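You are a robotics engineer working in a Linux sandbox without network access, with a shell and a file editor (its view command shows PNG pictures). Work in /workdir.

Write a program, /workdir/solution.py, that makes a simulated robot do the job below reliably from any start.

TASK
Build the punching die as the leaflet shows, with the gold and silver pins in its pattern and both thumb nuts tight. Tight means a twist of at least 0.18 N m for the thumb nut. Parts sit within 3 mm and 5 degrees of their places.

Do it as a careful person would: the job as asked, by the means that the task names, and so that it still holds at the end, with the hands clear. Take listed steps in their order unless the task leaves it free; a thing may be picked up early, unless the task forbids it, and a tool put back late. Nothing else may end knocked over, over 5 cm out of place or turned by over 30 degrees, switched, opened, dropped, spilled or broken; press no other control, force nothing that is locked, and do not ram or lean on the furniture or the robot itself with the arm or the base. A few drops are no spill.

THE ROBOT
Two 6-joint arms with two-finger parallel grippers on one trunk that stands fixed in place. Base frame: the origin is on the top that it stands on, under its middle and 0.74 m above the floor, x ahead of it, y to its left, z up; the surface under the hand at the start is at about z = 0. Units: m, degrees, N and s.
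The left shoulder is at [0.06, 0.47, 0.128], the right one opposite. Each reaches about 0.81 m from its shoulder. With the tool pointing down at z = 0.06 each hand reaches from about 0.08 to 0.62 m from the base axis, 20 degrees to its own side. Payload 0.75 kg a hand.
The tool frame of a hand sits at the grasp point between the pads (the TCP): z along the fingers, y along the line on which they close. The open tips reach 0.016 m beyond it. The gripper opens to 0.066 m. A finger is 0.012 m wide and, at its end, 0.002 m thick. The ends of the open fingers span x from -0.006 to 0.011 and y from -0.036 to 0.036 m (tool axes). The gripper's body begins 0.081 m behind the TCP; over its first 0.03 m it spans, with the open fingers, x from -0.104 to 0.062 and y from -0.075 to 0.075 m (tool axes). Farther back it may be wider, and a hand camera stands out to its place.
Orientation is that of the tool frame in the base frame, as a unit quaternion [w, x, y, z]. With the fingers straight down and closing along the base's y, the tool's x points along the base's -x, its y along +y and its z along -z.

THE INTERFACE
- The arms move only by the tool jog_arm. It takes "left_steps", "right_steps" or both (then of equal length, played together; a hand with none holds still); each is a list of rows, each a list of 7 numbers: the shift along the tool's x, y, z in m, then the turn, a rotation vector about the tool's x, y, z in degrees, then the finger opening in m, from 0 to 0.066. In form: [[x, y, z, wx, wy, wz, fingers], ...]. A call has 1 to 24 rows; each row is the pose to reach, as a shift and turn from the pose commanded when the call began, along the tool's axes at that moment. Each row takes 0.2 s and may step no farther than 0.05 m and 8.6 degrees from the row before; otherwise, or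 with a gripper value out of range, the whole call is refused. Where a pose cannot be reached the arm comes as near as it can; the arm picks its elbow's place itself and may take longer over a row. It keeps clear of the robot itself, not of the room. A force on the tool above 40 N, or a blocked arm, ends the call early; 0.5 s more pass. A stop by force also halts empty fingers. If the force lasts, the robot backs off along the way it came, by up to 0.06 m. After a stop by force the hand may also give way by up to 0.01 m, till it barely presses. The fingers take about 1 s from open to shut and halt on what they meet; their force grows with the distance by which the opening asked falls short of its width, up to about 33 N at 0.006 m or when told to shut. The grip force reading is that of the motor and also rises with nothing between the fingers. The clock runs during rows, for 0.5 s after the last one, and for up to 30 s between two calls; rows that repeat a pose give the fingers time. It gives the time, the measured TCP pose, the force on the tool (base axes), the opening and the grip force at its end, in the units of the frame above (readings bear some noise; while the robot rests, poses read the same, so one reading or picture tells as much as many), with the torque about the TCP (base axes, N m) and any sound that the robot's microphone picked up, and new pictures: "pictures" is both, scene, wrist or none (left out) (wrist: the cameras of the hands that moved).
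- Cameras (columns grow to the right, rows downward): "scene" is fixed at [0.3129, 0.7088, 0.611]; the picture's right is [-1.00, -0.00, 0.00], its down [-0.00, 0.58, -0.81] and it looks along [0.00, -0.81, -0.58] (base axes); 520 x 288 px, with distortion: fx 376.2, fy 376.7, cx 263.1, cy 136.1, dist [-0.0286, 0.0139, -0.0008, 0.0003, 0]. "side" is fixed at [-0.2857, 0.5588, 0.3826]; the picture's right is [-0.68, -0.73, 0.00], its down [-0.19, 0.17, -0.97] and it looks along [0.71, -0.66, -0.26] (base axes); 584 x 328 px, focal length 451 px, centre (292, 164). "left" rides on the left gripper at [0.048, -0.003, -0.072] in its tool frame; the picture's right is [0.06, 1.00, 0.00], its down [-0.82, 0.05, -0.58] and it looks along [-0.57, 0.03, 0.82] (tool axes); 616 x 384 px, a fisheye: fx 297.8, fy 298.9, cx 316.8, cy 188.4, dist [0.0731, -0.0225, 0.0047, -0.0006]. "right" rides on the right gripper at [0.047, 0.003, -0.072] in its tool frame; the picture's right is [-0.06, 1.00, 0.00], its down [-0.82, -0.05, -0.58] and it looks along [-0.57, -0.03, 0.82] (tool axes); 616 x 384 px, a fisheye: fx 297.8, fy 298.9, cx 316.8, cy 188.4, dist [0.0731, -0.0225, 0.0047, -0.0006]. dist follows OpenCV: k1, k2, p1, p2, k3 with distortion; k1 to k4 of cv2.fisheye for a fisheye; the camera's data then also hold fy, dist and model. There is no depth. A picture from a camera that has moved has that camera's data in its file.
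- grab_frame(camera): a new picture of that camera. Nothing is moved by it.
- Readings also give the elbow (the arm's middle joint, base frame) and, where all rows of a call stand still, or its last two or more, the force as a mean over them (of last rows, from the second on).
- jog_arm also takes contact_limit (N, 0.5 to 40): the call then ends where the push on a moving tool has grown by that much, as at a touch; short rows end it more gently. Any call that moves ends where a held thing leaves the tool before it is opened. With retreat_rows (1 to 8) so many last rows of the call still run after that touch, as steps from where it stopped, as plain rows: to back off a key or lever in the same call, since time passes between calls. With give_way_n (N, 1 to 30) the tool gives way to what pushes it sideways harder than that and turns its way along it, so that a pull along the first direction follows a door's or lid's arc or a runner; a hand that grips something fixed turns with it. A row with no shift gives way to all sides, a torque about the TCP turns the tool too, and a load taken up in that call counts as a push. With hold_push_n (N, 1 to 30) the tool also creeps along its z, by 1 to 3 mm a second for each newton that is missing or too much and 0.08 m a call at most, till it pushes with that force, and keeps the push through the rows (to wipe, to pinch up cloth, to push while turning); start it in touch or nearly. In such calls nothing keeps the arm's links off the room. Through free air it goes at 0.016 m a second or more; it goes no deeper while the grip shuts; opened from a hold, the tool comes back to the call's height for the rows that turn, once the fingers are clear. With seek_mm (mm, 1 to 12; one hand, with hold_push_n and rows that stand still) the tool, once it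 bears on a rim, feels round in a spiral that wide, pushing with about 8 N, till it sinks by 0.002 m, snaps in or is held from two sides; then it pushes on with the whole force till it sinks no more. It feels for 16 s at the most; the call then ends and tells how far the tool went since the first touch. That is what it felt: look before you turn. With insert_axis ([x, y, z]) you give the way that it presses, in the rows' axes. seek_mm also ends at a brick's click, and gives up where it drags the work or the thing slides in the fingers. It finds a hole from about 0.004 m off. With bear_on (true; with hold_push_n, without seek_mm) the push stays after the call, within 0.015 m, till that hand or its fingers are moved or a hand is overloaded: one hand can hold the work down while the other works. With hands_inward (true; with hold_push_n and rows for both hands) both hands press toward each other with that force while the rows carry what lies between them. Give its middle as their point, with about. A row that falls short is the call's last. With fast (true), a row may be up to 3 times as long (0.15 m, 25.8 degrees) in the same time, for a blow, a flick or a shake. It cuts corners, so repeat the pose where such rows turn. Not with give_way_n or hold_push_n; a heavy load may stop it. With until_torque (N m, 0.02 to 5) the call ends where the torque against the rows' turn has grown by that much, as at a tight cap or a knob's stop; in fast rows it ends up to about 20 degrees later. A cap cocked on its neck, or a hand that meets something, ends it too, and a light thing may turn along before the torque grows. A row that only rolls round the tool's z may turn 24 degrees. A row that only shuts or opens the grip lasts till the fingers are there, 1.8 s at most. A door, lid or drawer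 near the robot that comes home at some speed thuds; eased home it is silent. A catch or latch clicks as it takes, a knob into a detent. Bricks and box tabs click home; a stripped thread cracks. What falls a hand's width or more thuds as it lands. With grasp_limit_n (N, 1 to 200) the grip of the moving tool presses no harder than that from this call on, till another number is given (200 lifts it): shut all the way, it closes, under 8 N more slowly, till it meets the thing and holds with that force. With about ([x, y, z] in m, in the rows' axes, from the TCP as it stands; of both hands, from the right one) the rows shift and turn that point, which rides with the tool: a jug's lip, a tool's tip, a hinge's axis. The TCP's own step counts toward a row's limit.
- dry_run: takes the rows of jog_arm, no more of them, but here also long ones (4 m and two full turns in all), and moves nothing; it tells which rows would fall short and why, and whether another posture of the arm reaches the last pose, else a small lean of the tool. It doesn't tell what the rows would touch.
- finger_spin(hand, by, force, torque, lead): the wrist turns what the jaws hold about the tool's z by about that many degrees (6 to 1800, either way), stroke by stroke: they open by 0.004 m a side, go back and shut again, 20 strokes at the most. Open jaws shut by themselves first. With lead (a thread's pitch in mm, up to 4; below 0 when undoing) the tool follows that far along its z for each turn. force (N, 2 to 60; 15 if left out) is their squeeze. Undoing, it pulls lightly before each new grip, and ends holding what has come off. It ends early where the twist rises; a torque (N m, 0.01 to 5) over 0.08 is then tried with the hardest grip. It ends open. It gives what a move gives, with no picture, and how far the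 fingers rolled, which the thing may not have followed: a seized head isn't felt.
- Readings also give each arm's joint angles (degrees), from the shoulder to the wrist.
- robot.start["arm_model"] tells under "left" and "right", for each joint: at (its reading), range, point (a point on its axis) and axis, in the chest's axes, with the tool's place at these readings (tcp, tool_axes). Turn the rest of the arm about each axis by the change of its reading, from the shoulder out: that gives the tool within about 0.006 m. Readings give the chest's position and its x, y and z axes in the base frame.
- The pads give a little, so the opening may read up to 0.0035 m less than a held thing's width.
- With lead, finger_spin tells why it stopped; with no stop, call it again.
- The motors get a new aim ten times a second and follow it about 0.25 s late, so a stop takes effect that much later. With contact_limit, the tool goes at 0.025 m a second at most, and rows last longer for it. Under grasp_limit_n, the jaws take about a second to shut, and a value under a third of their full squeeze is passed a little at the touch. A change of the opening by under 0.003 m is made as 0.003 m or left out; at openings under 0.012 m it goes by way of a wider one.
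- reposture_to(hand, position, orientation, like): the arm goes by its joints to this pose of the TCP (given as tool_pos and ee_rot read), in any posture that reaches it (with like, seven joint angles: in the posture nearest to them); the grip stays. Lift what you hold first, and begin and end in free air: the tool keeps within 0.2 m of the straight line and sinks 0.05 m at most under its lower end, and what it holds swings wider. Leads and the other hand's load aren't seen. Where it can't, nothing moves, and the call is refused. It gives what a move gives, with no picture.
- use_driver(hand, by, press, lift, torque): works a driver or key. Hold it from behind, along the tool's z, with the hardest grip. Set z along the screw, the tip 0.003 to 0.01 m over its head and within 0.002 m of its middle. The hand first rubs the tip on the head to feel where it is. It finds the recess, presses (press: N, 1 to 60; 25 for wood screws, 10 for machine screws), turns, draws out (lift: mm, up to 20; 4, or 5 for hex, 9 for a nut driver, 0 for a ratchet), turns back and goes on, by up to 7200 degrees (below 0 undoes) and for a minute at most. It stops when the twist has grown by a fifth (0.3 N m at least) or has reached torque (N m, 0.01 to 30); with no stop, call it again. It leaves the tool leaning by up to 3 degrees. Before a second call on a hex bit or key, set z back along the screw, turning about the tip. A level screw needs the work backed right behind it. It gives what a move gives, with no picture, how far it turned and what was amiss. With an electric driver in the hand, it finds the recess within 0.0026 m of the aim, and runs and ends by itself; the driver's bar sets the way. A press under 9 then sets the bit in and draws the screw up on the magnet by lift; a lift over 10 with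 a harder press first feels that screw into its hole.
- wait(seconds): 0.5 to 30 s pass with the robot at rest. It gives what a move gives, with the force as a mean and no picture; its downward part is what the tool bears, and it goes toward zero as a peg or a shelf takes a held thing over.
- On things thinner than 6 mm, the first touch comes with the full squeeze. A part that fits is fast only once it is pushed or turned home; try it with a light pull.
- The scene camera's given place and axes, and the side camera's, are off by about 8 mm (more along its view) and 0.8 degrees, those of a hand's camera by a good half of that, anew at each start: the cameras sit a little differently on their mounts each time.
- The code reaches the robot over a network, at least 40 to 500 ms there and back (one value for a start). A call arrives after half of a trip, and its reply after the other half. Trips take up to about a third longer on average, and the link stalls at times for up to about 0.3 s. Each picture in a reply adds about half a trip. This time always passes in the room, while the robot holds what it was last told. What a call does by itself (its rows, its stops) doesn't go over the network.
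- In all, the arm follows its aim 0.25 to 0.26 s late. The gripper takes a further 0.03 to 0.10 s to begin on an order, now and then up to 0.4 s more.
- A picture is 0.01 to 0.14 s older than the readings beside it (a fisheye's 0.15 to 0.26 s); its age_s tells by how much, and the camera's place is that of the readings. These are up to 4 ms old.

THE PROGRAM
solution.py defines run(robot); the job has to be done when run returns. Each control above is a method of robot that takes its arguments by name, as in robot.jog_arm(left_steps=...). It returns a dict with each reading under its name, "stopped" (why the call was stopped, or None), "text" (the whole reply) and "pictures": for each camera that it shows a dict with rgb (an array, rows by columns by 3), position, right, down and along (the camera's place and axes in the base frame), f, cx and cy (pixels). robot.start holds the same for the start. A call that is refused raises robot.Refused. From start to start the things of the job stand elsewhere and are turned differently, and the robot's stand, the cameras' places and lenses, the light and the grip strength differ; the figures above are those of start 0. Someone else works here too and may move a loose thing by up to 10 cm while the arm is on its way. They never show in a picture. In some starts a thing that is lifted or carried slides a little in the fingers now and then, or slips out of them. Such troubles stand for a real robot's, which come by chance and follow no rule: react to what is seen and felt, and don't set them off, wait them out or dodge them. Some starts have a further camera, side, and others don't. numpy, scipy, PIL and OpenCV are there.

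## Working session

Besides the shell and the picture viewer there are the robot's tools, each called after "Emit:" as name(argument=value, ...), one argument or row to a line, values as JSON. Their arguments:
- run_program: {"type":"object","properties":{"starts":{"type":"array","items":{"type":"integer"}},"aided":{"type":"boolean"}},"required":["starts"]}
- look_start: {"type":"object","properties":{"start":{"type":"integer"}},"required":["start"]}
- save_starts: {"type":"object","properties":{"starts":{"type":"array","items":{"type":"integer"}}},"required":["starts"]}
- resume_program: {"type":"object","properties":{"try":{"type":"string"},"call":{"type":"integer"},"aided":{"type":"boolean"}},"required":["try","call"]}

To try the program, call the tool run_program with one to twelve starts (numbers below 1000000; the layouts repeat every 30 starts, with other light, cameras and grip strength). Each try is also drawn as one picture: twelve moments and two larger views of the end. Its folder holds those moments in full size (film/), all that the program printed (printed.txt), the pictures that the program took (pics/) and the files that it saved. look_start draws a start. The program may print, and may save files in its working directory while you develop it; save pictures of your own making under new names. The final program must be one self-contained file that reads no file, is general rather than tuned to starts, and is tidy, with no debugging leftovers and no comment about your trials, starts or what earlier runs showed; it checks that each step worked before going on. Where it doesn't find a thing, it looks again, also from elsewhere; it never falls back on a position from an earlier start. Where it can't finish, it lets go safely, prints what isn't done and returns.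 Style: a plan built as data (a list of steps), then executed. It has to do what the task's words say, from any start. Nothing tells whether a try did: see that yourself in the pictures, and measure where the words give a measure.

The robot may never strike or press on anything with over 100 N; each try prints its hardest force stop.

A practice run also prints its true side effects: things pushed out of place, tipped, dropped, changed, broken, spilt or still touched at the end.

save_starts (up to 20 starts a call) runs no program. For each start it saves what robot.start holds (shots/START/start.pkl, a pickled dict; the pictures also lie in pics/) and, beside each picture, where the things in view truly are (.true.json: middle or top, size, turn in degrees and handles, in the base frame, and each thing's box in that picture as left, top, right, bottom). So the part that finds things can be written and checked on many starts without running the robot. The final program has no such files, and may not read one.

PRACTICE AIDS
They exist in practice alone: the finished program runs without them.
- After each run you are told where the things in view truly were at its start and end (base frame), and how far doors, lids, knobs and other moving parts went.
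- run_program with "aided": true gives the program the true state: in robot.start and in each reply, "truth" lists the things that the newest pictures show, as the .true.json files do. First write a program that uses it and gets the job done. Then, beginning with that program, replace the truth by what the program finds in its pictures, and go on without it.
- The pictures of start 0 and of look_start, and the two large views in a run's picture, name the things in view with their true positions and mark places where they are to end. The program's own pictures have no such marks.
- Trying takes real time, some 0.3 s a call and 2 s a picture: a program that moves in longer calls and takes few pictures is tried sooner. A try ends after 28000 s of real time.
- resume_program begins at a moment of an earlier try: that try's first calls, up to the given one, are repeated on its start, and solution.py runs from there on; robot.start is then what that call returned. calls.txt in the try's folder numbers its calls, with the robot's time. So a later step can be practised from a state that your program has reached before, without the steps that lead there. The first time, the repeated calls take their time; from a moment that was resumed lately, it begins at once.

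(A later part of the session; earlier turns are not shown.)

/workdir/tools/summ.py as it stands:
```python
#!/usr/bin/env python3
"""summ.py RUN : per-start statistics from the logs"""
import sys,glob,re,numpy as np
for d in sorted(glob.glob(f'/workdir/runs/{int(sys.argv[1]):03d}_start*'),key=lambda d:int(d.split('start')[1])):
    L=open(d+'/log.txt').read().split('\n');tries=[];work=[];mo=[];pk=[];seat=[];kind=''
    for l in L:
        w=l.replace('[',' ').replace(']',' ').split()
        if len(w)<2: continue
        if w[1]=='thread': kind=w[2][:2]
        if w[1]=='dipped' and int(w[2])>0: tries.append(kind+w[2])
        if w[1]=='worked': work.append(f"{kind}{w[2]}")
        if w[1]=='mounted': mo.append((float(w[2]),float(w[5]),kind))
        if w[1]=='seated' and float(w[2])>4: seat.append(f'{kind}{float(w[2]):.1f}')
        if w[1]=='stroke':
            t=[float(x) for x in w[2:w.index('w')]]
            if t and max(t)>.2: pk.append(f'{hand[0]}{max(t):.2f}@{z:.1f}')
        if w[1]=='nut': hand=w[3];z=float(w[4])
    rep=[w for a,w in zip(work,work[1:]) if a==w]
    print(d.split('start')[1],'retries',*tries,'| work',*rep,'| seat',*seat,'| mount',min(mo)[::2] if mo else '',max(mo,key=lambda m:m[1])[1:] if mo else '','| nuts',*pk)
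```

Emit:
run_program(
  starts=[250,251,252,253,254,255,256,257,258,259,260,261],
)

```text
start 250: the program ran to its end; ended at 1644 s after 1006 calls; force stops 0; side effects: none; picture: runs/048_start250/film.png
truly, at the start (base frame, m): guide bar middle [0.268, -0.259, 0.019], turned -6.0 degrees; pin carrier middle [0.257, -0.366, 0.016], turned -6.0 degrees; pressure bar middle [0.263, -0.314, 0.016], turned -6.0 degrees; long punch pin middle [0.453, 0.07, 0.032], turned -105.0 degrees; short punch pin middle [0.462, 0.105, 0.03], turned -105.0 degrees; long punch pin middle [0.444, 0.035, 0.032], turned -105.0 degrees; short punch pin middle [0.435, 0.0, 0.03], turned -105.0 degrees; short punch pin middle [0.407, -0.104, 0.03], turned -105.0 degrees; long punch pin middle [0.425, -0.035, 0.032], turned -105.0 degrees; short punch pin middle [0.398, -0.139, 0.03], turned -105.0 degrees; long punch pin middle [0.416, -0.069, 0.032], turned -105.0 degrees; brass spacer middle [0.281, 0.241, 0.021], turned -90.0 degrees; urethane buffer middle [0.341, 0.241, 0.02], turned -90.0 degrees; brass spacer middle [0.281, 0.181, 0.021], turned -90.0 degrees; urethane buffer middle [0.341, 0.181, 0.02], turned -90.0 degrees; thumb nut middle [0.401, 0.241, 0.017], turned 90.0 degrees
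truly, at the end (base frame, m): guide bar middle [0.297, -0.025, 0.03], turned 90.0 degrees; pin carrier middle [0.297, -0.025, 0.061], turned 90.0 degrees; pressure bar middle [0.296, -0.025, 0.078], turned 90.0 degrees; long punch pin middle [0.297, 0.064, 0.049], turned -120.0 degrees; short punch pin middle [0.297, 0.038, 0.051], turned -120.0 degrees; long punch pin middle [0.298, 0.013, 0.049], turned -105.0 degrees; short punch pin middle [0.298, -0.013, 0.051], turned -135.0 degrees; short punch pin middle [0.298, -0.037, 0.051], turned -89.0 degrees; long punch pin middle [0.297, -0.063, 0.049], turned -90.0 degrees; short punch pin middle [0.298, -0.088, 0.051], turned -90.0 degrees; long punch pin middle [0.298, -0.114, 0.049], turned -90.0 degrees; brass spacer middle [0.297, 0.098, 0.02], turned -104.0 degrees; urethane buffer middle [0.297, 0.096, 0.046], turned -102.0 degrees; brass spacer middle [0.297, -0.147, 0.02], turned -121.0 degrees; urethane buffer middle [0.297, -0.148, 0.047], turned -135.0 degrees; thumb nut middle [0.297, 0.097, 0.089], turned -150.0 degrees
all steps done 1006 1644.4

start 251: the program ran to its end; ended at 1601 s after 960 calls; force stops 0; side effects: none; picture: runs/048_start251/film.png
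truly, at the start (base frame, m): guide bar middle [0.416, -0.266, 0.019], turned -1.0 degrees; pin carrier middle [0.415, -0.374, 0.016], turned -1.0 degrees; pressure bar middle [0.415, -0.321, 0.016], turned -1.0 degrees; long punch pin middle [0.41, 0.083, 0.032], turned -89.0 degrees; short punch pin middle [0.409, 0.119, 0.03], turned -89.0 degrees; long punch pin middle [0.41, 0.047, 0.032], turned -89.0 degrees; short punch pin middle [0.411, 0.011, 0.03], turned -89.0 degrees; short punch pin middle [0.412, -0.097, 0.03], turned -89.0 degrees; long punch pin middle [0.411, -0.025, 0.032], turned -89.0 degrees; short punch pin middle [0.413, -0.133, 0.03], turned -89.0 degrees; long punch pin middle [0.412, -0.061, 0.032], turned -89.0 degrees; brass spacer middle [0.178, 0.27, 0.021], turned -111.0 degrees; urethane buffer middle [0.234, 0.248, 0.02], turned -111.0 degrees; brass spacer middle [0.156, 0.214, 0.021], turned -111.0 degrees; urethane buffer middle [0.212, 0.192, 0.02], turned -111.0 degrees; thumb nut middle [0.289, 0.226, 0.017], turned 69.0 degrees
truly, at the end (base frame, m): guide bar middle [0.297, -0.025, 0.03], turned 90.0 degrees; pin carrier middle [0.297, -0.025, 0.061], turned 90.0 degrees; pressure bar middle [0.296, -0.025, 0.078], turned 90.0 degrees; short punch pin middle [0.297, -0.037, 0.051], turned -75.0 degrees; short punch pin middle [0.298, -0.088, 0.051], turned -60.0 degrees; urethane buffer middle [0.297, 0.097, 0.046], turned -120.0 degrees; urethane buffer middle [0.297, -0.147, 0.047], turned -135.0 degrees; thumb nut middle [0.297, 0.097, 0.089], turned -165.0 degrees; thumb nut middle [0.297, -0.147, 0.09], turned 84.0 degrees; binding disc middle [0.276, 0.401, 0.026], turned -90.0 degrees; binding disc middle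 [0.276, 0.363, 0.026], turned -90.0 degrees; binding disc middle [0.276, 0.439, 0.026], turned -90.0 degrees; binding disc middle [0.276, 0.477, 0.026], turned -90.0 degrees; binding disc middle [0.338, 0.401, 0.026], turned -90.0 degrees; binding disc middle [0.338, 0.363, 0.026], turned -90.0 degrees; binding disc middle [0.338, 0.439, 0.026], turned -90.0 degrees
all steps done 960 1601.3

start 252: the program ran to its end; ended at 1809 s after 1009 calls; force stops 0; side effects: none; picture: runs/048_start252/film.png
truly, at the start (base frame, m): guide bar middle [0.325, -0.288, 0.019], turned 3.0 degrees; pin carrier middle [0.331, -0.395, 0.016], turned 3.0 degrees; pressure bar middle [0.328, -0.342, 0.016], turned 3.0 degrees; long punch pin middle [0.42, 0.053, 0.032], turned -84.0 degrees; short punch pin middle [0.416, 0.089, 0.03], turned -84.0 degrees; long punch pin middle [0.423, 0.018, 0.032], turned -84.0 degrees; short punch pin middle [0.427, -0.018, 0.03], turned -84.0 degrees; short punch pin middle [0.439, -0.126, 0.03], turned -84.0 degrees; long punch pin middle [0.431, -0.054, 0.032], turned -84.0 degrees; short punch pin middle [0.442, -0.161, 0.03], turned -84.0 degrees; long punch pin middle [0.435, -0.09, 0.032], turned -84.0 degrees; brass spacer middle [0.259, 0.232, 0.021], turned -71.0 degrees; urethane buffer middle [0.315, 0.252, 0.02], turned -71.0 degrees; brass spacer middle [0.278, 0.175, 0.021], turned -71.0 degrees; urethane buffer middle [0.335, 0.195, 0.02], turned -71.0 degrees; thumb nut middle [0.372, 0.271, 0.017], turned 109.0 degrees
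truly, at the end (base frame, m): guide bar middle [0.297, -0.025, 0.03], turned 90.0 degrees; pin carrier middle [0.297, -0.026, 0.061], turned 90.0 degrees; pressure bar middle [0.296, -0.025, 0.078], turned 90.0 degrees; long punch pin middle [0.297, 0.063, 0.049], turned -90.0 degrees; short punch pin middle [0.297, 0.038, 0.051], turned -90.0 degrees; long punch pin middle [0.297, 0.012, 0.049], turned -89.0 degrees; short punch pin middle [0.297, -0.013, 0.051], turned -105.0 degrees; short punch pin middle [0.297, -0.038, 0.051], turned -63.0 degrees; long punch pin middle [0.297, -0.064, 0.049], turned -76.0 degrees; short punch pin middle [0.297, -0.089, 0.051], turned -62.0 degrees; long punch pin middle [0.297, -0.115, 0.049], turned -64.0 degrees; brass spacer middle [0.297, 0.097, 0.02], turned -75.0 degrees; urethane buffer middle [0.297, 0.097, 0.046], turned -91.0 degrees; brass spacer middle [0.296, -0.147, 0.02], turned -120.0 degrees; urethane buffer middle [0.296, -0.148, 0.047], turned -135.0 degrees; thumb nut middle [0.297, 0.097, 0.089], turned -127.0 degrees
all steps done 1009 1808.7

start 253: the program ran to its end; ended at 1538 s after 965 calls; force stops 0; side effects: none; picture: runs/048_start253/film.png
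truly, at the start (base frame, m): guide bar middle [0.37, -0.265, 0.019], turned -6.0 degrees; pin carrier middle [0.358, -0.373, 0.016], turned -6.0 degrees; pressure bar middle [0.364, -0.32, 0.016], turned -6.0 degrees; long punch pin middle [0.475, 0.042, 0.032], turned -112.0 degrees; short punch pin middle [0.489, 0.075, 0.03], turned -112.0 degrees; long punch pin middle [0.462, 0.008, 0.032], turned -112.0 degrees; short punch pin middle [0.449, -0.025, 0.03], turned -112.0 degrees; short punch pin middle [0.409, -0.126, 0.03], turned -112.0 degrees; long punch pin middle [0.435, -0.059, 0.032], turned -112.0 degrees; short punch pin middle [0.395, -0.159, 0.03], turned -112.0 degrees; long punch pin middle [0.422, -0.092, 0.032], turned -112.0 degrees; brass spacer middle [0.343, 0.247, 0.021], turned -100.0 degrees; urethane buffer middle [0.402, 0.236, 0.02], turned -100.0 degrees; brass spacer middle [0.333, 0.188, 0.021], turned -100.0 degrees; urethane buffer middle [0.392, 0.177, 0.02], turned -100.0 degrees; thumb nut middle [0.461, 0.226, 0.017], turned 80.0 degrees
truly, at the end (base frame, m): guide bar middle [0.297, -0.025, 0.03], turned 90.0 degrees; pin carrier middle [0.297, -0.026, 0.061], turned 90.0 degrees; pressure bar middle [0.297, -0.025, 0.078], turned 90.0 degrees; long punch pin middle [0.296, 0.063, 0.049], turned -135.0 degrees; short punch pin middle [0.297, 0.038, 0.051], turned -149.0 degrees; long punch pin middle [0.297, 0.012, 0.049], turned -118.0 degrees; short punch pin middle [0.297, -0.013, 0.051], turned -148.0 degrees; short punch pin middle [0.297, -0.038, 0.051], turned -90.0 degrees; long punch pin middle [0.297, -0.063, 0.049], turned -104.0 degrees; short punch pin middle [0.298, -0.089, 0.051], turned -89.0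 degrees; long punch pin middle [0.297, -0.114, 0.049], turned -87.0 degrees; brass spacer middle [0.297, 0.097, 0.02], turned -120.0 degrees; urethane buffer middle [0.297, 0.097, 0.046], turned -120.0 degrees; brass spacer middle [0.297, -0.147, 0.02], turned -134.0 degrees; urethane buffer middle [0.297, -0.147, 0.047], turned -152.0 degrees; thumb nut middle [0.297, 0.097, 0.089], turned -147.0 degrees
all steps done 965 1537.6

start 254: the program ran to its end; ended at 1564 s after 1003 calls; force stops 0; side effects: none; picture: runs/048_start254/film.png
truly, at the start (base frame, m): guide bar middle [0.365, -0.26, 0.019], turned -4.0 degrees; pin carrier middle [0.357, -0.368, 0.016], turned -4.0 degrees; pressure bar middle [0.361, -0.315, 0.016], turned -4.0 degrees; long punch pin middle [0.402, 0.08, 0.032], turned -76.0 degrees; short punch pin middle [0.393, 0.115, 0.03], turned -76.0 degrees; long punch pin middle [0.411, 0.045, 0.032], turned -76.0 degrees; short punch pin middle [0.42, 0.01, 0.03], turned -76.0 degrees; short punch pin middle [0.447, -0.094, 0.03], turned -76.0 degrees; long punch pin middle [0.429, -0.024, 0.032], turned -76.0 degrees; short punch pin middle [0.456, -0.129, 0.03], turned -76.0 degrees; long punch pin middle [0.438, -0.059, 0.032], turned -76.0 degrees; brass spacer middle [0.283, 0.246, 0.021], turned -67.0 degrees; urethane buffer middle [0.338, 0.269, 0.02], turned -67.0 degrees; brass spacer middle [0.306, 0.19, 0.021], turned -67.0 degrees; urethane buffer middle [0.362, 0.214, 0.02], turned -67.0 degrees; thumb nut middle [0.393, 0.292, 0.017], turned 113.0 degrees
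truly, at the end (base frame, m): guide bar middle [0.297, -0.025, 0.03], turned 90.0 degrees; pin carrier middle [0.297, -0.025, 0.061], turned 90.0 degrees; pressure bar middle [0.296, -0.025, 0.078], turned 90.0 degrees; long punch pin middle [0.297, 0.064, 0.049], turned -90.0 degrees; short punch pin middle [0.297, 0.038, 0.051], turned -107.0 degrees; long punch pin middle [0.297, 0.013, 0.049], turned -94.0 degrees; short punch pin middle [0.297, -0.013, 0.051], turned -106.0 degrees; short punch pin middle [0.297, -0.037, 0.051], turned -61.0 degrees; long punch pin middle [0.297, -0.063, 0.049], turned -75.0 degrees; short punch pin middle [0.297, -0.088, 0.051], turned -60.0 degrees; long punch pin middle [0.297, -0.114, 0.049], turned -60.0 degrees; brass spacer middle [0.298, 0.097, 0.02], turned -50.0 degrees; urethane buffer middle [0.297, 0.097, 0.046], turned -92.0 degrees; urethane buffer middle [0.298, -0.147, 0.047], turned -120.0 degrees; thumb nut middle [0.297, 0.097, 0.089], turned -115.0 degrees; thumb nut middle [0.297, -0.147, 0.089], turned 87.0 degrees
all steps done 1003 1563.8

start 255: the program ran to its end; ended at 1611 s after 945 calls; force stops 0; side effects: none; picture: runs/048_start255/film.png
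truly, at the start (base frame, m): guide bar middle [0.314, -0.273, 0.019], turned 19.0 degrees; pin carrier middle [0.349, -0.375, 0.016], turned 19.0 degrees; pressure bar middle [0.332, -0.325, 0.016], turned 19.0 degrees; long punch pin middle [0.443, 0.053, 0.032], turned -86.0 degrees; short punch pin middle [0.441, 0.089, 0.03], turned -86.0 degrees; long punch pin middle [0.446, 0.017, 0.032], turned -86.0 degrees; short punch pin middle [0.449, -0.019, 0.03], turned -86.0 degrees; short punch pin middle [0.456, -0.126, 0.03], turned -86.0 degrees; long punch pin middle [0.451, -0.055, 0.032], turned -86.0 degrees; short punch pin middle [0.459, -0.162, 0.03], turned -86.0 degrees; long punch pin middle [0.454, -0.091, 0.032], turned -86.0 degrees; brass spacer middle [0.305, 0.291, 0.021], turned -96.0 degrees; urethane buffer middle [0.364, 0.284, 0.02], turned -96.0 degrees; brass spacer middle [0.298, 0.231, 0.021], turned -96.0 degrees; urethane buffer middle [0.358, 0.225, 0.02], turned -96.0 degrees; thumb nut middle [0.424, 0.278, 0.017], turned 84.0 degrees
truly, at the end (base frame, m): guide bar middle [0.297, -0.025, 0.03], turned 90.0 degrees; pin carrier middle [0.297, -0.025, 0.061], turned 90.0 degrees; pressure bar middle [0.296, -0.025, 0.078], turned 90.0 degrees; long punch pin middle [0.297, 0.063, 0.049], turned -91.0 degrees; short punch pin middle [0.297, 0.038, 0.051], turned -90.0 degrees; long punch pin middle [0.297, 0.013, 0.049], turned -92.0 degrees; short punch pin middle [0.297, -0.013, 0.051], turned -122.0 degrees; short punch pin middle [0.297, -0.038, 0.051], turned -46.0 degrees; long punch pin middle [0.297, -0.063, 0.049], turned -75.0 degrees; short punch pin middle [0.297, -0.089, 0.051], turned -45.0 degrees; long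 punch pin middle [0.297, -0.114, 0.049], turned -74.0 degrees; brass spacer middle [0.297, 0.097, 0.02], turned -121.0 degrees; urethane buffer middle [0.297, 0.097, 0.046], turned -121.0 degrees; brass spacer middle [0.297, -0.148, 0.02], turned -149.0 degrees; urethane buffer middle [0.297, -0.147, 0.047], turned -166.0 degrees; thumb nut middle [0.297, 0.097, 0.089], turned -149.0 degrees
all steps done 945 1610.8

start 256: the program ran to its end; ended at 1514 s after 968 calls; force stops 0; side effects: none; picture: runs/048_start256/film.png
truly, at the start (base frame, m): guide bar middle [0.314, -0.264, 0.019], turned 17.0 degrees; pin carrier middle [0.345, -0.367, 0.016], turned 17.0 degrees; pressure bar middle [0.329, -0.317, 0.016], turned 17.0 degrees; long punch pin middle [0.43, 0.053, 0.032], turned -95.0 degrees; short punch pin middle [0.433, 0.089, 0.03], turned -95.0 degrees; long punch pin middle [0.427, 0.018, 0.032], turned -95.0 degrees; short punch pin middle [0.424, -0.018, 0.03], turned -95.0 degrees; short punch pin middle [0.414, -0.126, 0.03], turned -95.0 degrees; long punch pin middle [0.42, -0.054, 0.032], turned -95.0 degrees; short punch pin middle [0.41, -0.162, 0.03], turned -95.0 degrees; long punch pin middle [0.417, -0.09, 0.032], turned -95.0 degrees; brass spacer middle [0.306, 0.262, 0.021], turned -97.0 degrees; urethane buffer middle [0.366, 0.254, 0.02], turned -97.0 degrees; brass spacer middle [0.298, 0.202, 0.021], turned -97.0 degrees; urethane buffer middle [0.358, 0.194, 0.02], turned -97.0 degrees; thumb nut middle [0.425, 0.246, 0.017], turned 83.0 degrees
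truly, at the end (base frame, m): guide bar middle [0.297, -0.025, 0.03], turned 90.0 degrees; pin carrier middle [0.297, -0.025, 0.061], turned 90.0 degrees; pressure bar middle [0.297, -0.024, 0.078], turned 90.0 degrees; long punch pin middle [0.297, 0.064, 0.049], turned -105.0 degrees; short punch pin middle [0.297, 0.039, 0.051], turned -125.0 degrees; long punch pin middle [0.297, 0.013, 0.049], turned -105.0 degrees; short punch pin middle [0.297, -0.012, 0.051], turned -119.0 degrees; short punch pin middle [0.298, -0.038, 0.051], turned -75.0 degrees; long punch pin middle [0.298, -0.063, 0.049], turned -75.0 degrees; short punch pin middle [0.297, -0.089, 0.051], turned -60.0 degrees; long punch pin middle [0.298, -0.114, 0.049], turned -75.0 degrees; brass spacer middle [0.298, 0.097, 0.02], turned -118.0 degrees; urethane buffer middle [0.297, 0.097, 0.046], turned -120.0 degrees; brass spacer middle [0.297, -0.147, 0.02], turned -149.0 degrees; urethane buffer middle [0.297, -0.147, 0.047], turned -150.0 degrees; thumb nut middle [0.297, 0.097, 0.089], turned -143.0 degrees
all steps done 968 1513.5

start 257: the program ran to its end; ended at 1674 s after 996 calls; force stops 0; side effects: none; picture: runs/048_start257/film.png
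truly, at the start (base frame, m): guide bar middle [0.378, -0.261, 0.019], turned -27.0 degrees; pin carrier middle [0.329, -0.357, 0.016], turned -27.0 degrees; pressure bar middle [0.353, -0.31, 0.016], turned -27.0 degrees; long punch pin middle [0.417, 0.077, 0.032], turned -99.0 degrees; short punch pin middle [0.423, 0.113, 0.03], turned -99.0 degrees; long punch pin middle [0.411, 0.042, 0.032], turned -99.0 degrees; short punch pin middle [0.405, 0.006, 0.03], turned -99.0 degrees; short punch pin middle [0.388, -0.1, 0.03], turned -99.0 degrees; long punch pin middle [0.4, -0.029, 0.032], turned -99.0 degrees; short punch pin middle [0.382, -0.136, 0.03], turned -99.0 degrees; long punch pin middle [0.394, -0.065, 0.032], turned -99.0 degrees; brass spacer middle [0.28, 0.287, 0.021], turned -105.0 degrees; urethane buffer middle [0.338, 0.271, 0.02], turned -105.0 degrees; brass spacer middle [0.265, 0.229, 0.021], turned -105.0 degrees; urethane buffer middle [0.323, 0.213, 0.02], turned -105.0 degrees; thumb nut middle [0.396, 0.256, 0.017], turned 75.0 degrees
truly, at the end (base frame, m): guide bar middle [0.297, -0.025, 0.03], turned 90.0 degrees; pin carrier middle [0.297, -0.025, 0.061], turned 90.0 degrees; pressure bar middle [0.296, -0.025, 0.078], turned 90.0 degrees; long punch pin middle [0.297, 0.063, 0.049], turned -106.0 degrees; short punch pin middle [0.297, 0.038, 0.051], turned -135.0 degrees; long punch pin middle [0.297, 0.013, 0.049], turned -105.0 degrees; short punch pin middle [0.297, -0.013, 0.051], turned -118.0 degrees; short punch pin middle [0.297, -0.038, 0.051], turned -89.0 degrees; long punch pin middle [0.297, -0.064, 0.049], turned -92.0 degrees; short punch pin middle [0.297, -0.089, 0.051], turned -90.0 degrees; long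 punch pin middle [0.297, -0.114, 0.049], turned -92.0 degrees; brass spacer middle [0.297, 0.097, 0.02], turned -120.0 degrees; urethane buffer middle [0.297, 0.097, 0.046], turned -134.0 degrees; brass spacer middle [0.297, -0.147, 0.02], turned -165.0 degrees; urethane buffer middle [0.297, -0.147, 0.047], turned -165.0 degrees; thumb nut middle [0.297, 0.097, 0.089], turned -169.0 degrees
all steps done 996 1674.3

start 258: the program ran to its end; ended at 1860 s after 1053 calls; force stops 0; side effects: none; picture: runs/048_start258/film.png
truly, at the start (base frame, m): guide bar middle [0.305, -0.259, 0.019], turned -14.0 degrees; pin carrier middle [0.279, -0.364, 0.016], turned -14.0 degrees; pressure bar middle [0.292, -0.312, 0.016], turned -14.0 degrees; long punch pin middle [0.437, 0.071, 0.032], turned -87.0 degrees; short punch pin middle [0.435, 0.107, 0.03], turned -87.0 degrees; long punch pin middle [0.438, 0.035, 0.032], turned -87.0 degrees; short punch pin middle [0.44, -0.001, 0.03], turned -87.0 degrees; short punch pin middle [0.445, -0.109, 0.03], turned -87.0 degrees; long punch pin middle [0.442, -0.037, 0.032], turned -87.0 degrees; short punch pin middle [0.446, -0.145, 0.03], turned -87.0 degrees; long punch pin middle [0.443, -0.073, 0.032], turned -87.0 degrees; brass spacer middle [0.246, 0.282, 0.021], turned -100.0 degrees; urethane buffer middle [0.305, 0.272, 0.02], turned -100.0 degrees; brass spacer middle [0.236, 0.223, 0.021], turned -100.0 degrees; urethane buffer middle [0.295, 0.212, 0.02], turned -100.0 degrees; thumb nut middle [0.364, 0.261, 0.017], turned 80.0 degrees
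truly, at the end (base frame, m): guide bar middle [0.297, -0.025, 0.03], turned 90.0 degrees; pin carrier middle [0.297, -0.025, 0.061], turned 90.0 degrees; pressure bar middle [0.297, -0.025, 0.078], turned 90.0 degrees; long punch pin middle [0.297, 0.063, 0.049], turned -98.0 degrees; short punch pin middle [0.298, 0.039, 0.051], turned -105.0 degrees; long punch pin middle [0.298, 0.013, 0.049], turned -105.0 degrees; short punch pin middle [0.298, -0.012, 0.051], turned -135.0 degrees; short punch pin middle [0.298, -0.038, 0.051], turned -61.0 degrees; long punch pin middle [0.298, -0.063, 0.049], turned -77.0 degrees; short punch pin middle [0.298, -0.089, 0.051], turned -60.0 degrees; long punch pin middle [0.298, -0.114, 0.049], turned -66.0 degrees; brass spacer middle [0.297, 0.097, 0.02], turned -121.0 degrees; urethane buffer middle [0.297, 0.097, 0.046], turned -121.0 degrees; brass spacer middle [0.297, -0.147, 0.02], turned -134.0 degrees; urethane buffer middle [0.297, -0.147, 0.047], turned -135.0 degrees; thumb nut middle [0.297, 0.097, 0.089], turned 178.0 degrees
all steps done 1053 1860.2

start 259: the program ran to its end; ended at 1494 s after 982 calls; force stops 0; side effects: none; picture: runs/048_start259/film.png
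truly, at the start (base frame, m): guide bar middle [0.363, -0.242, 0.019], turned 12.0 degrees; pin carrier middle [0.385, -0.347, 0.016], turned 12.0 degrees; pressure bar middle [0.374, -0.295, 0.016], turned 12.0 degrees; long punch pin middle [0.387, 0.062, 0.032], turned -74.0 degrees; short punch pin middle [0.378, 0.097, 0.03], turned -74.0 degrees; long punch pin middle [0.397, 0.027, 0.032], turned -74.0 degrees; short punch pin middle [0.407, -0.007, 0.03], turned -74.0 degrees; short punch pin middle [0.437, -0.111, 0.03], turned -74.0 degrees; long punch pin middle [0.417, -0.042, 0.032], turned -74.0 degrees; short punch pin middle [0.447, -0.146, 0.03], turned -74.0 degrees; long punch pin middle [0.427, -0.076, 0.032], turned -74.0 degrees; brass spacer middle [0.282, 0.251, 0.021], turned -89.0 degrees; urethane buffer middle [0.342, 0.252, 0.02], turned -89.0 degrees; brass spacer middle [0.283, 0.191, 0.021], turned -89.0 degrees; urethane buffer middle [0.343, 0.192, 0.02], turned -89.0 degrees; thumb nut middle [0.402, 0.254, 0.017], turned 91.0 degrees
truly, at the end (base frame, m): guide bar middle [0.297, -0.025, 0.03], turned 90.0 degrees; pin carrier middle [0.297, -0.025, 0.061], turned 90.0 degrees; pressure bar middle [0.296, -0.025, 0.078], turned 90.0 degrees; long punch pin middle [0.296, 0.064, 0.049], turned -90.0 degrees; short punch pin middle [0.297, 0.038, 0.051], turned -95.0 degrees; long punch pin middle [0.297, 0.013, 0.049], turned -90.0 degrees; short punch pin middle [0.297, -0.013, 0.051], turned -106.0 degrees; short punch pin middle [0.297, -0.038, 0.051], turned -30.0 degrees; long punch pin middle [0.297, -0.063, 0.049], turned -60.0 degrees; short punch pin middle [0.297, -0.088, 0.051], turned -29.0 degrees; long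 punch pin middle [0.297, -0.114, 0.049], turned -60.0 degrees; brass spacer middle [0.297, 0.097, 0.02], turned -104.0 degrees; urethane buffer middle [0.296, 0.097, 0.047], turned -120.0 degrees; brass spacer middle [0.297, -0.147, 0.02], turned -120.0 degrees; urethane buffer middle [0.297, -0.148, 0.047], turned -135.0 degrees; thumb nut middle [0.297, 0.097, 0.089], turned -121.0 degrees
all steps done 982 1494.2

start 260: the program ran to its end; ended at 1538 s after 971 calls; force stops 0; side effects: none; picture: runs/048_start260/film.png
truly, at the start (base frame, m): guide bar middle [0.313, -0.231, 0.019], turned -9.0 degrees; pin carrier middle [0.296, -0.338, 0.016], turned -9.0 degrees; pressure bar middle [0.304, -0.286, 0.016], turned -9.0 degrees; long punch pin middle [0.412, 0.058, 0.032], turned -81.0 degrees; short punch pin middle [0.406, 0.093, 0.03], turned -81.0 degrees; long punch pin middle [0.417, 0.022, 0.032], turned -81.0 degrees; short punch pin middle [0.423, -0.013, 0.03], turned -81.0 degrees; short punch pin middle [0.44, -0.12, 0.03], turned -81.0 degrees; long punch pin middle [0.428, -0.049, 0.032], turned -81.0 degrees; short punch pin middle [0.445, -0.156, 0.03], turned -81.0 degrees; long punch pin middle [0.434, -0.084, 0.032], turned -81.0 degrees; brass spacer middle [0.259, 0.245, 0.021], turned -100.0 degrees; urethane buffer middle [0.318, 0.235, 0.02], turned -100.0 degrees; brass spacer middle [0.248, 0.186, 0.021], turned -100.0 degrees; urethane buffer middle [0.307, 0.176, 0.02], turned -100.0 degrees; thumb nut middle [0.377, 0.225, 0.017], turned 80.0 degrees
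truly, at the end (base frame, m): guide bar middle [0.297, -0.025, 0.03], turned 90.0 degrees; pin carrier middle [0.297, -0.026, 0.061], turned 90.0 degrees; pressure bar middle [0.296, -0.025, 0.078], turned 90.0 degrees; long punch pin middle [0.296, 0.063, 0.049], turned -90.0 degrees; short punch pin middle [0.297, 0.038, 0.051], turned -92.0 degrees; long punch pin middle [0.297, 0.012, 0.049], turned -91.0 degrees; short punch pin middle [0.297, -0.013, 0.051], turned -105.0 degrees; short punch pin middle [0.297, -0.038, 0.051], turned -60.0 degrees; long punch pin middle [0.297, -0.063, 0.049], turned -75.0 degrees; short punch pin middle [0.297, -0.089, 0.051], turned -45.0 degrees; long punch pin middle [0.297, -0.115, 0.049], turned -61.0 degrees; brass spacer middle [0.296, 0.097, 0.02], turned -120.0 degrees; urethane buffer middle [0.296, 0.097, 0.046], turned -120.0 degrees; brass spacer middle [0.297, -0.147, 0.02], turned -149.0 degrees; urethane buffer middle [0.297, -0.147, 0.047], turned -166.0 degrees; thumb nut middle [0.297, 0.097, 0.089], turned -142.0 degrees
all steps done 971 1538.4

start 261: the program ran to its end; ended at 1538 s after 1017 calls; force stops 0; side effects: none; picture: runs/048_start261/film.png
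truly, at the start (base frame, m): guide bar middle [0.323, -0.246, 0.019], turned 3.0 degrees; pin carrier middle [0.328, -0.354, 0.016], turned 3.0 degrees; pressure bar middle [0.326, -0.301, 0.016], turned 3.0 degrees; long punch pin middle [0.427, 0.042, 0.032], turned -102.0 degrees; short punch pin middle [0.435, 0.077, 0.03], turned -102.0 degrees; long punch pin middle [0.42, 0.006, 0.032], turned -102.0 degrees; short punch pin middle [0.413, -0.029, 0.03], turned -102.0 degrees; short punch pin middle [0.391, -0.135, 0.03], turned -102.0 degrees; long punch pin middle [0.405, -0.064, 0.032], turned -102.0 degrees; short punch pin middle [0.383, -0.17, 0.03], turned -102.0 degrees; long punch pin middle [0.398, -0.099, 0.032], turned -102.0 degrees; brass spacer middle [0.309, 0.293, 0.021], turned -100.0 degrees; urethane buffer middle [0.368, 0.283, 0.02], turned -100.0 degrees; brass spacer middle [0.298, 0.234, 0.021], turned -100.0 degrees; urethane buffer middle [0.357, 0.224, 0.02], turned -100.0 degrees; thumb nut middle [0.427, 0.272, 0.017], turned 80.0 degrees
truly, at the end (base frame, m): guide bar middle [0.297, -0.025, 0.03], turned 90.0 degrees; pin carrier middle [0.297, -0.025, 0.061], turned 90.0 degrees; pressure bar middle [0.296, -0.025, 0.078], turned 90.0 degrees; long punch pin middle [0.297, 0.064, 0.049], turned -120.0 degrees; short punch pin middle [0.297, 0.038, 0.051], turned -135.0 degrees; long punch pin middle [0.297, 0.013, 0.049], turned -106.0 degrees; short punch pin middle [0.297, -0.012, 0.051], turned -120.0 degrees; short punch pin middle [0.297, -0.037, 0.051], turned -75.0 degrees; long punch pin middle [0.297, -0.063, 0.049], turned -90.0 degrees; short punch pin middle [0.297, -0.088, 0.051], turned -75.0 degrees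; long punch pin middle [0.297, -0.114, 0.049], turned -90.0 degrees; brass spacer middle [0.296, 0.097, 0.02], turned -141.0 degrees; urethane buffer middle [0.296, 0.097, 0.046], turned -135.0 degrees; brass spacer middle [0.297, -0.147, 0.02], turned 91.0 degrees; urethane buffer middle [0.297, -0.147, 0.047], turned -166.0 degrees; thumb nut middle [0.297, 0.097, 0.089], turned -157.0 degrees
all steps done 1017 1537.6
```

```bash
cd /workdir; rm -rf src_v47; cp -r src src_v47; python3 tools/summ.py 48 | cut -c1-200; grep -H 'TROUBLE' runs/048_start*/log.txt | sed 's/runs.048_start//; s/.log.txt//' | cut -c1-130; for d in runs/048_start*; do echo -n "${d:14} "; awk '/STEP 30/{p=1} /STEP 31/{printf " | R"} /STEP 32/{p=0} p&&/\] stroke/{sub(/.*stroke/,""); sub(/ w .*/,""); printf "%s", $0}' $d/log.txt | tr -s ' ' | cut -c1-190; echo; done | grep .; grep -c -i 'crack' runs/048_start*/log.txt | grep -v ':0'
```

```text
250 retries | work | seat | mount (0.5, 'bu') (1.55, 'si') | nuts l0.34@82.3 r0.33@81.9 l0.32@81.4 r0.34@82.2
251 retries | work | seat | mount (0.6, 'go') (1.23, 'si') | nuts l0.32@82.2 r0.31@81.7 l0.29@81.8 l0.39@81.8 r0.31@82.2
252 retries si1 | work | seat | mount (0.57, 'si') (1.33, 'go') | nuts l0.32@82.1 r0.34@82.0 l0.45@82.5 r0.31@82.1
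253 retries | work | seat | mount (0.68, 'bu') (1.63, 'sp') | nuts l0.33@81.8 r0.30@82.1 l0.36@82.0 r0.33@82.6
254 retries | work | seat | mount (0.63, 'si') (1.38, 'si') | nuts l0.32@82.2 r0.32@82.0 l0.37@82.1 r0.32@82.7
255 retries | work | seat si4.3 | mount (0.63, 'sp') (1.98, 'si') | nuts l0.31@82.5 r0.30@82.1 l0.31@81.8 r0.38@82.0
256 retries | work | seat | mount (0.66, 'go') (1.89, 'go') | nuts l0.30@82.2 r0.30@82.4 l0.40@82.2 r0.30@82.9
257 retries si1 pr1 | work | seat | mount (0.73, 'go') (0.93, 'si') | nuts l0.34@82.3 r0.31@82.5 l0.38@82.0 r0.24@82.1 r0.35@82.1
258 retries | work | seat | mount (0.52, 'bu') (1.63, 'go') | nuts l0.33@81.8 r0.34@81.7 l0.31@81.7 r0.31@82.3
259 retries | work | seat | mount (0.67, 'si') (1.91, 'si') | nuts l0.31@81.2 r0.34@82.8 l0.39@81.0 r0.38@82.4
260 retries | work | seat | mount (0.63, 'go') (1.72, 'go') | nuts l0.33@81.8 r0.36@82.1 l0.38@81.7 r0.35@81.9
261 retries | work | seat | mount (0.69, 'bu') (1.73, 'si') | nuts l0.32@81.5 r0.33@82.2 l0.38@81.4 r0.30@82.0
250:[617] TROUBLE the left arm stopped early (stopped in row 7 (left hand): the held thing left the tool; the commanded pose is no
250:[625] TROUBLE the thumb nut is not where it was
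254:[266] TROUBLE the right arm stopped early (stopped in row 5 (right hand): the held thing left the tool; the commanded pose is 
258:[397] TROUBLE the right arm stopped early (stopped in row 21 (right hand): the held thing left the tool; the commanded pose is
258:[690] TROUBLE the thumb nut is not where it was
261:[98] TROUBLE the spacer is not where it was
250  [0.16 0.32] | R [0.26 0.28 0.27 0.29 0.34]
251  [0.29 0.27 0.22 0.1 ] [0.14 0.14 0.07 0.2 0.26 0.39] | R [0.27 0.28 0.3 0.31]
252  [0.21 0.12 0.19 0.28 0.45] | R [0.28 0.31]
253  [0.36] | R [0.3 0.26 0.33]
254  [0.26 0.37] | R [0.26 0.32]
255  [0.31] | R [0.25 0.22 0.22 0.17 0.18 0.25 0.38]
256  [0.4] | R [0.3]
257  [0.38] | R [0.24 0.23 0.15 0.12] [0.04 0.11 0.28 0.28 0.28 0.35]
258  [0.12 0.09 0.16 0.31] | R [0.31]
259  [0.16 0.1 0.16 0.25 0.39] | R [0.29 0.38]
260  [0.38] | R [0.35]
261  [0.18 0.12 0.11 0.07] [0.16 0.28 0.38] | R [0.18 0.15 0.08 0.09 0.18 0.3 ]
```

```bash
cd /workdir && ./build.py final && cp solution.py final_v47.py && python3 tools/lint.py | head -3; awk 'length>120' solution.py; grep -n -i 'log(\|snap(\|overlay(\|_TRUE\|MOVES\|open(\|pickle\|truth\|#D' solution.py; sed -n '/^    def stroke/,$p' solution.py
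```

```text
unused globals ['run']
Trouble unused methods []
Shape unused methods []
395:    """The edge points of some things that a view should show, and how the map moves them."""
467:        """Say that a thing is at T and from now on moves with base."""
550:    red, green, blue = np.moveaxis(np.log(view.sample(pixels, cv2.blur(view.image, (2, 2))) + 6), -1, 0)
551:    tone, clipped = np.dstack([red - green, blue - green]), np.log(261) - green[..., None]
738:    def jog(self, moves, pictures='none'):
740:        rows = [[*(move[:3] / 1000).tolist(), *move[3:].tolist(), float(self.grip) / 1000] for move in moves]
764:            moves = np.abs(angles - at) > 0.03
765:            way, at = np.where(moves, np.sign(angles - at), way), np.where(moves, angles, at)
806:        """How a point that rides with the hand moves per degree of each joint."""
    def stroke(self, arm, nut):
        """Roll a gripped nut on, in shorter steps as it comes to bear, till it is tight or the fingers slip."""
        peak, end, opening = 0, SWING, arm.opening
        while arm.told[5] < end - 1 and peak < TIGHT:
            step = 3 if nut.torques else 6 if peak > SNUG else 20 if nut.offset[2, 3] < NUT_BEARS else 100
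            step = min(step, end - arm.told[5])
            felt = arm.roll_to(arm.told[5] + step)
            if abs(arm.opening - opening) > 1.5 or felt < peak - 0.1 and peak > SNUG:
                break
            peak = max(peak, felt)
            nut.nudge(np.array([0, 0, -step / 360 * PITCH, 0, 0, 0]))
            if peak > 0.2 or nut.torques:
                end = min(end, arm.told[5] + 70)
        if peak > SNUG and nut.offset[2, 3] < NUT_BEARS:
            nut.torques += (peak,)
        return peak


class Job(Hands):
    """The steps of the plan, and what is done after a mishap."""

    part = None

    def mount(self, kind, hand, onto, x, mouth, seat):
        """Fetch a part, start it at the height of the mouth, lower it to its seat and see that it sits."""
        arm, onto = self.arms[hand], self.one[onto]
        place = shift(x, 0, seat + (0 if onto is self.die else onto.offset[2, 3]))
        self.part = part = self.part or min(
            (thing for thing in self.world.things if thing.kind is kind and not thing.rides_on(self.die)),
            key=lambda thing: np.linalg.norm(thing.pose()[:3, 3] - arm.joints.shoulder))
        over_place = np.linalg.norm((self.die.pose() @ place - part.pose())[:2, 3]) < 8
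        if over_place and not part.rides_on(arm.hand) and self.sits(arm, part, place, False):
            return
        self.fetch(arm, part)
        if onto is not self.die:
            self.world.loosen(onto, (0.2, 0.2, 0, 0, 0, 0.08))
        self.lower(arm, part, self.thread(arm, part, onto, x, mouth, seat), seat)
        self.world.put(part, self.die, self.die.pose() @ place, SEATED)
        self.let_go(arm, kind.width)
        if not self.sits(arm, part, place, True):
            raise Trouble(f'the {kind.name} does not sit in its place')

    def screw(self, hand, down_to=0):
        """Turn the nut on that hand's post, stroke by stroke, until it is tight or is down to a height.

        A nut that runs freely is held on the axis of the last joint, one that bears in the middle of the pads,
        and each time at another angle, as the pads slip on the corners of its knurl.
        Fingers that have sunk too low are set anew: they would catch on the pressure bar and feign a torque.
        """
        arm = self.arms[hand]
        nut, = (part for part in self.riders(self.die) if part.kind is NUT and part.offset[0, 3] * arm.side > 0)
        self.world.loosen(nut, (0.5, 0.5, 1, 0, 0, 0))
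        self.close_in(arm, nut)
        for _ in range(20):
            arm.set_grip(NUT.width + 12)
            arm.roll_to(11 * len(nut.torques) - SWING)
            self.world.loosen(nut, (0.3, 0.3, 0.3, 0, 0, 0))
            self.look_at(arm, nut, (0.3, 2))
            if nut.offset[2, 3] < down_to:
                return self.let_go(arm, NUT.width)
            hold = nut.pose() @ shift(z=NUT.tips + FINGER_TIP[2]) @ DOWN
            hold = hold @ turn(z=yaw_of(inverse(hold) @ arm.hand.pose())) @ shift(-PADS[0, 3] * bool(nut.torques))
            arm.aim(hold, [(0, 0, PADS[2, 3])], 0.5, 0, 4)
            if (high := (arm.hand.pose() - hold)[2, 3]) > 1:
                arm.dip(high + 0.5, push=1)
            if (arm.hand.pose() - hold)[2, 3] < -2.7:
                continue
            self.shut_on(arm, nut)
            peak = self.stroke(arm, nut)
            if nut.torques and (peak >= TIGHT or sum(torque >= TIGHT_ENOUGH for torque in nut.torques) > 2):
                return self.let_go(arm, NUT.width)
        raise Trouble(f'the {hand} thumb nut does not get tight')

    def stand_clear(self):
        self.make_way(None)

    def take_stock(self):
        """Find out what the hands still hold, and lift them clear."""
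        for arm in self.arms.values():
            arm.set_grip(arm.grip)
            for part in self.riders(arm.hand):
                if not part.kind.fits(arm.opening):
                    self.lose(part)
            if arm.grip == 0 and not self.riders(arm.hand):
                arm.set_grip(arm.opening + 10)
            arm.travel(arm.raised(arm.hand.pose(), OVER_ALL + 50), 0)

    def carry_out(self, step, mishaps):
        """Do one step of the plan, trying it again after a mishap. Gives what went wrong in the end, if anything."""
        self.part, mishap = None, None
        for _ in range(8):
            try:
                if mishap:
                    self.take_stock()
                    missed, self.missed = self.missed, None
                    if missed:
                        self.find_again(missed)
                getattr(self, step[0])(*step[1:])
                return None
            except mishaps as error:
                mishap = error
        return mishap

    def give_up(self, mishaps):
        """Put down what the hands hold and take them out of the way."""
        try:
            self.take_stock()
            for arm in self.arms.values():
                for part in self.riders(arm.hand):
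                    self.set_down(arm, part, arm)
            self.stand_clear()
        except mishaps as error:
            print(f'The hands could not be cleared: {error}.')


# ---------------------------------------------------------------- the plan

def on_posts(kind, seat):
    return [('mount', kind, hand, DIE, x, POST_TOP, seat) for hand, x in POSTS.items()]


def over_posts(kind, seat):
    return 'mount', kind, 'right', DIE, 0, POST_TOP, seat


def in_holes(kind, holes):
    return [('mount', kind, 'left' if hole <= 4 else 'right', PIN_CARRIER, PIN_HOLES[hole - 1], 8, 18 - kind.height)
            for hole in holes]


PLAN = [
    ('wake', 'left'),
    ('wake', 'right'),
    ('learn_arm', 'right'),
    *(('find', 'right', bar, 1) for bar in BARS),
    ('find', 'right', RACK, 2),
    ('learn_arm', 'left'),
    ('find', 'left', TRAY, 1),
    ('sort_pins',),
    *on_posts(SPACER, 18),
    over_posts(GUIDE_BAR, 23),
    *on_posts(BUFFER, 37),
    over_posts(PIN_CARRIER, 57),
    *in_holes(GOLD_PIN, (1, 3, 8, 6)),
    *in_holes(SILVER_PIN, (7, 5, 2, 4)),
    over_posts(PRESSURE_BAR, 75),
    *on_posts(NUT, 89),
    ('screw', 'right', NUT_BEARS),
    *(('screw', hand) for hand in ('left', 'right', 'left', 'right')),     # the second round checks the first
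    ('stand_clear',),
]


def describe(step):
    return ' '.join(getattr(word, 'name', word) for word in step[:3] if isinstance(word, (str, Kind)))


def run(robot):
    job, mishaps = Job(robot), (Trouble, robot.Refused, np.linalg.LinAlgError)
    for number, step in enumerate(PLAN):
        mishap = job.carry_out(step, mishaps)
        if mishap:
            print(f'Stopped because {mishap}. Not done: {"; ".join(map(describe, PLAN[number:-1]))}.')
            job.give_up(mishaps)
            return
    print('The punching die is built and both thumb nuts are tight.')
```

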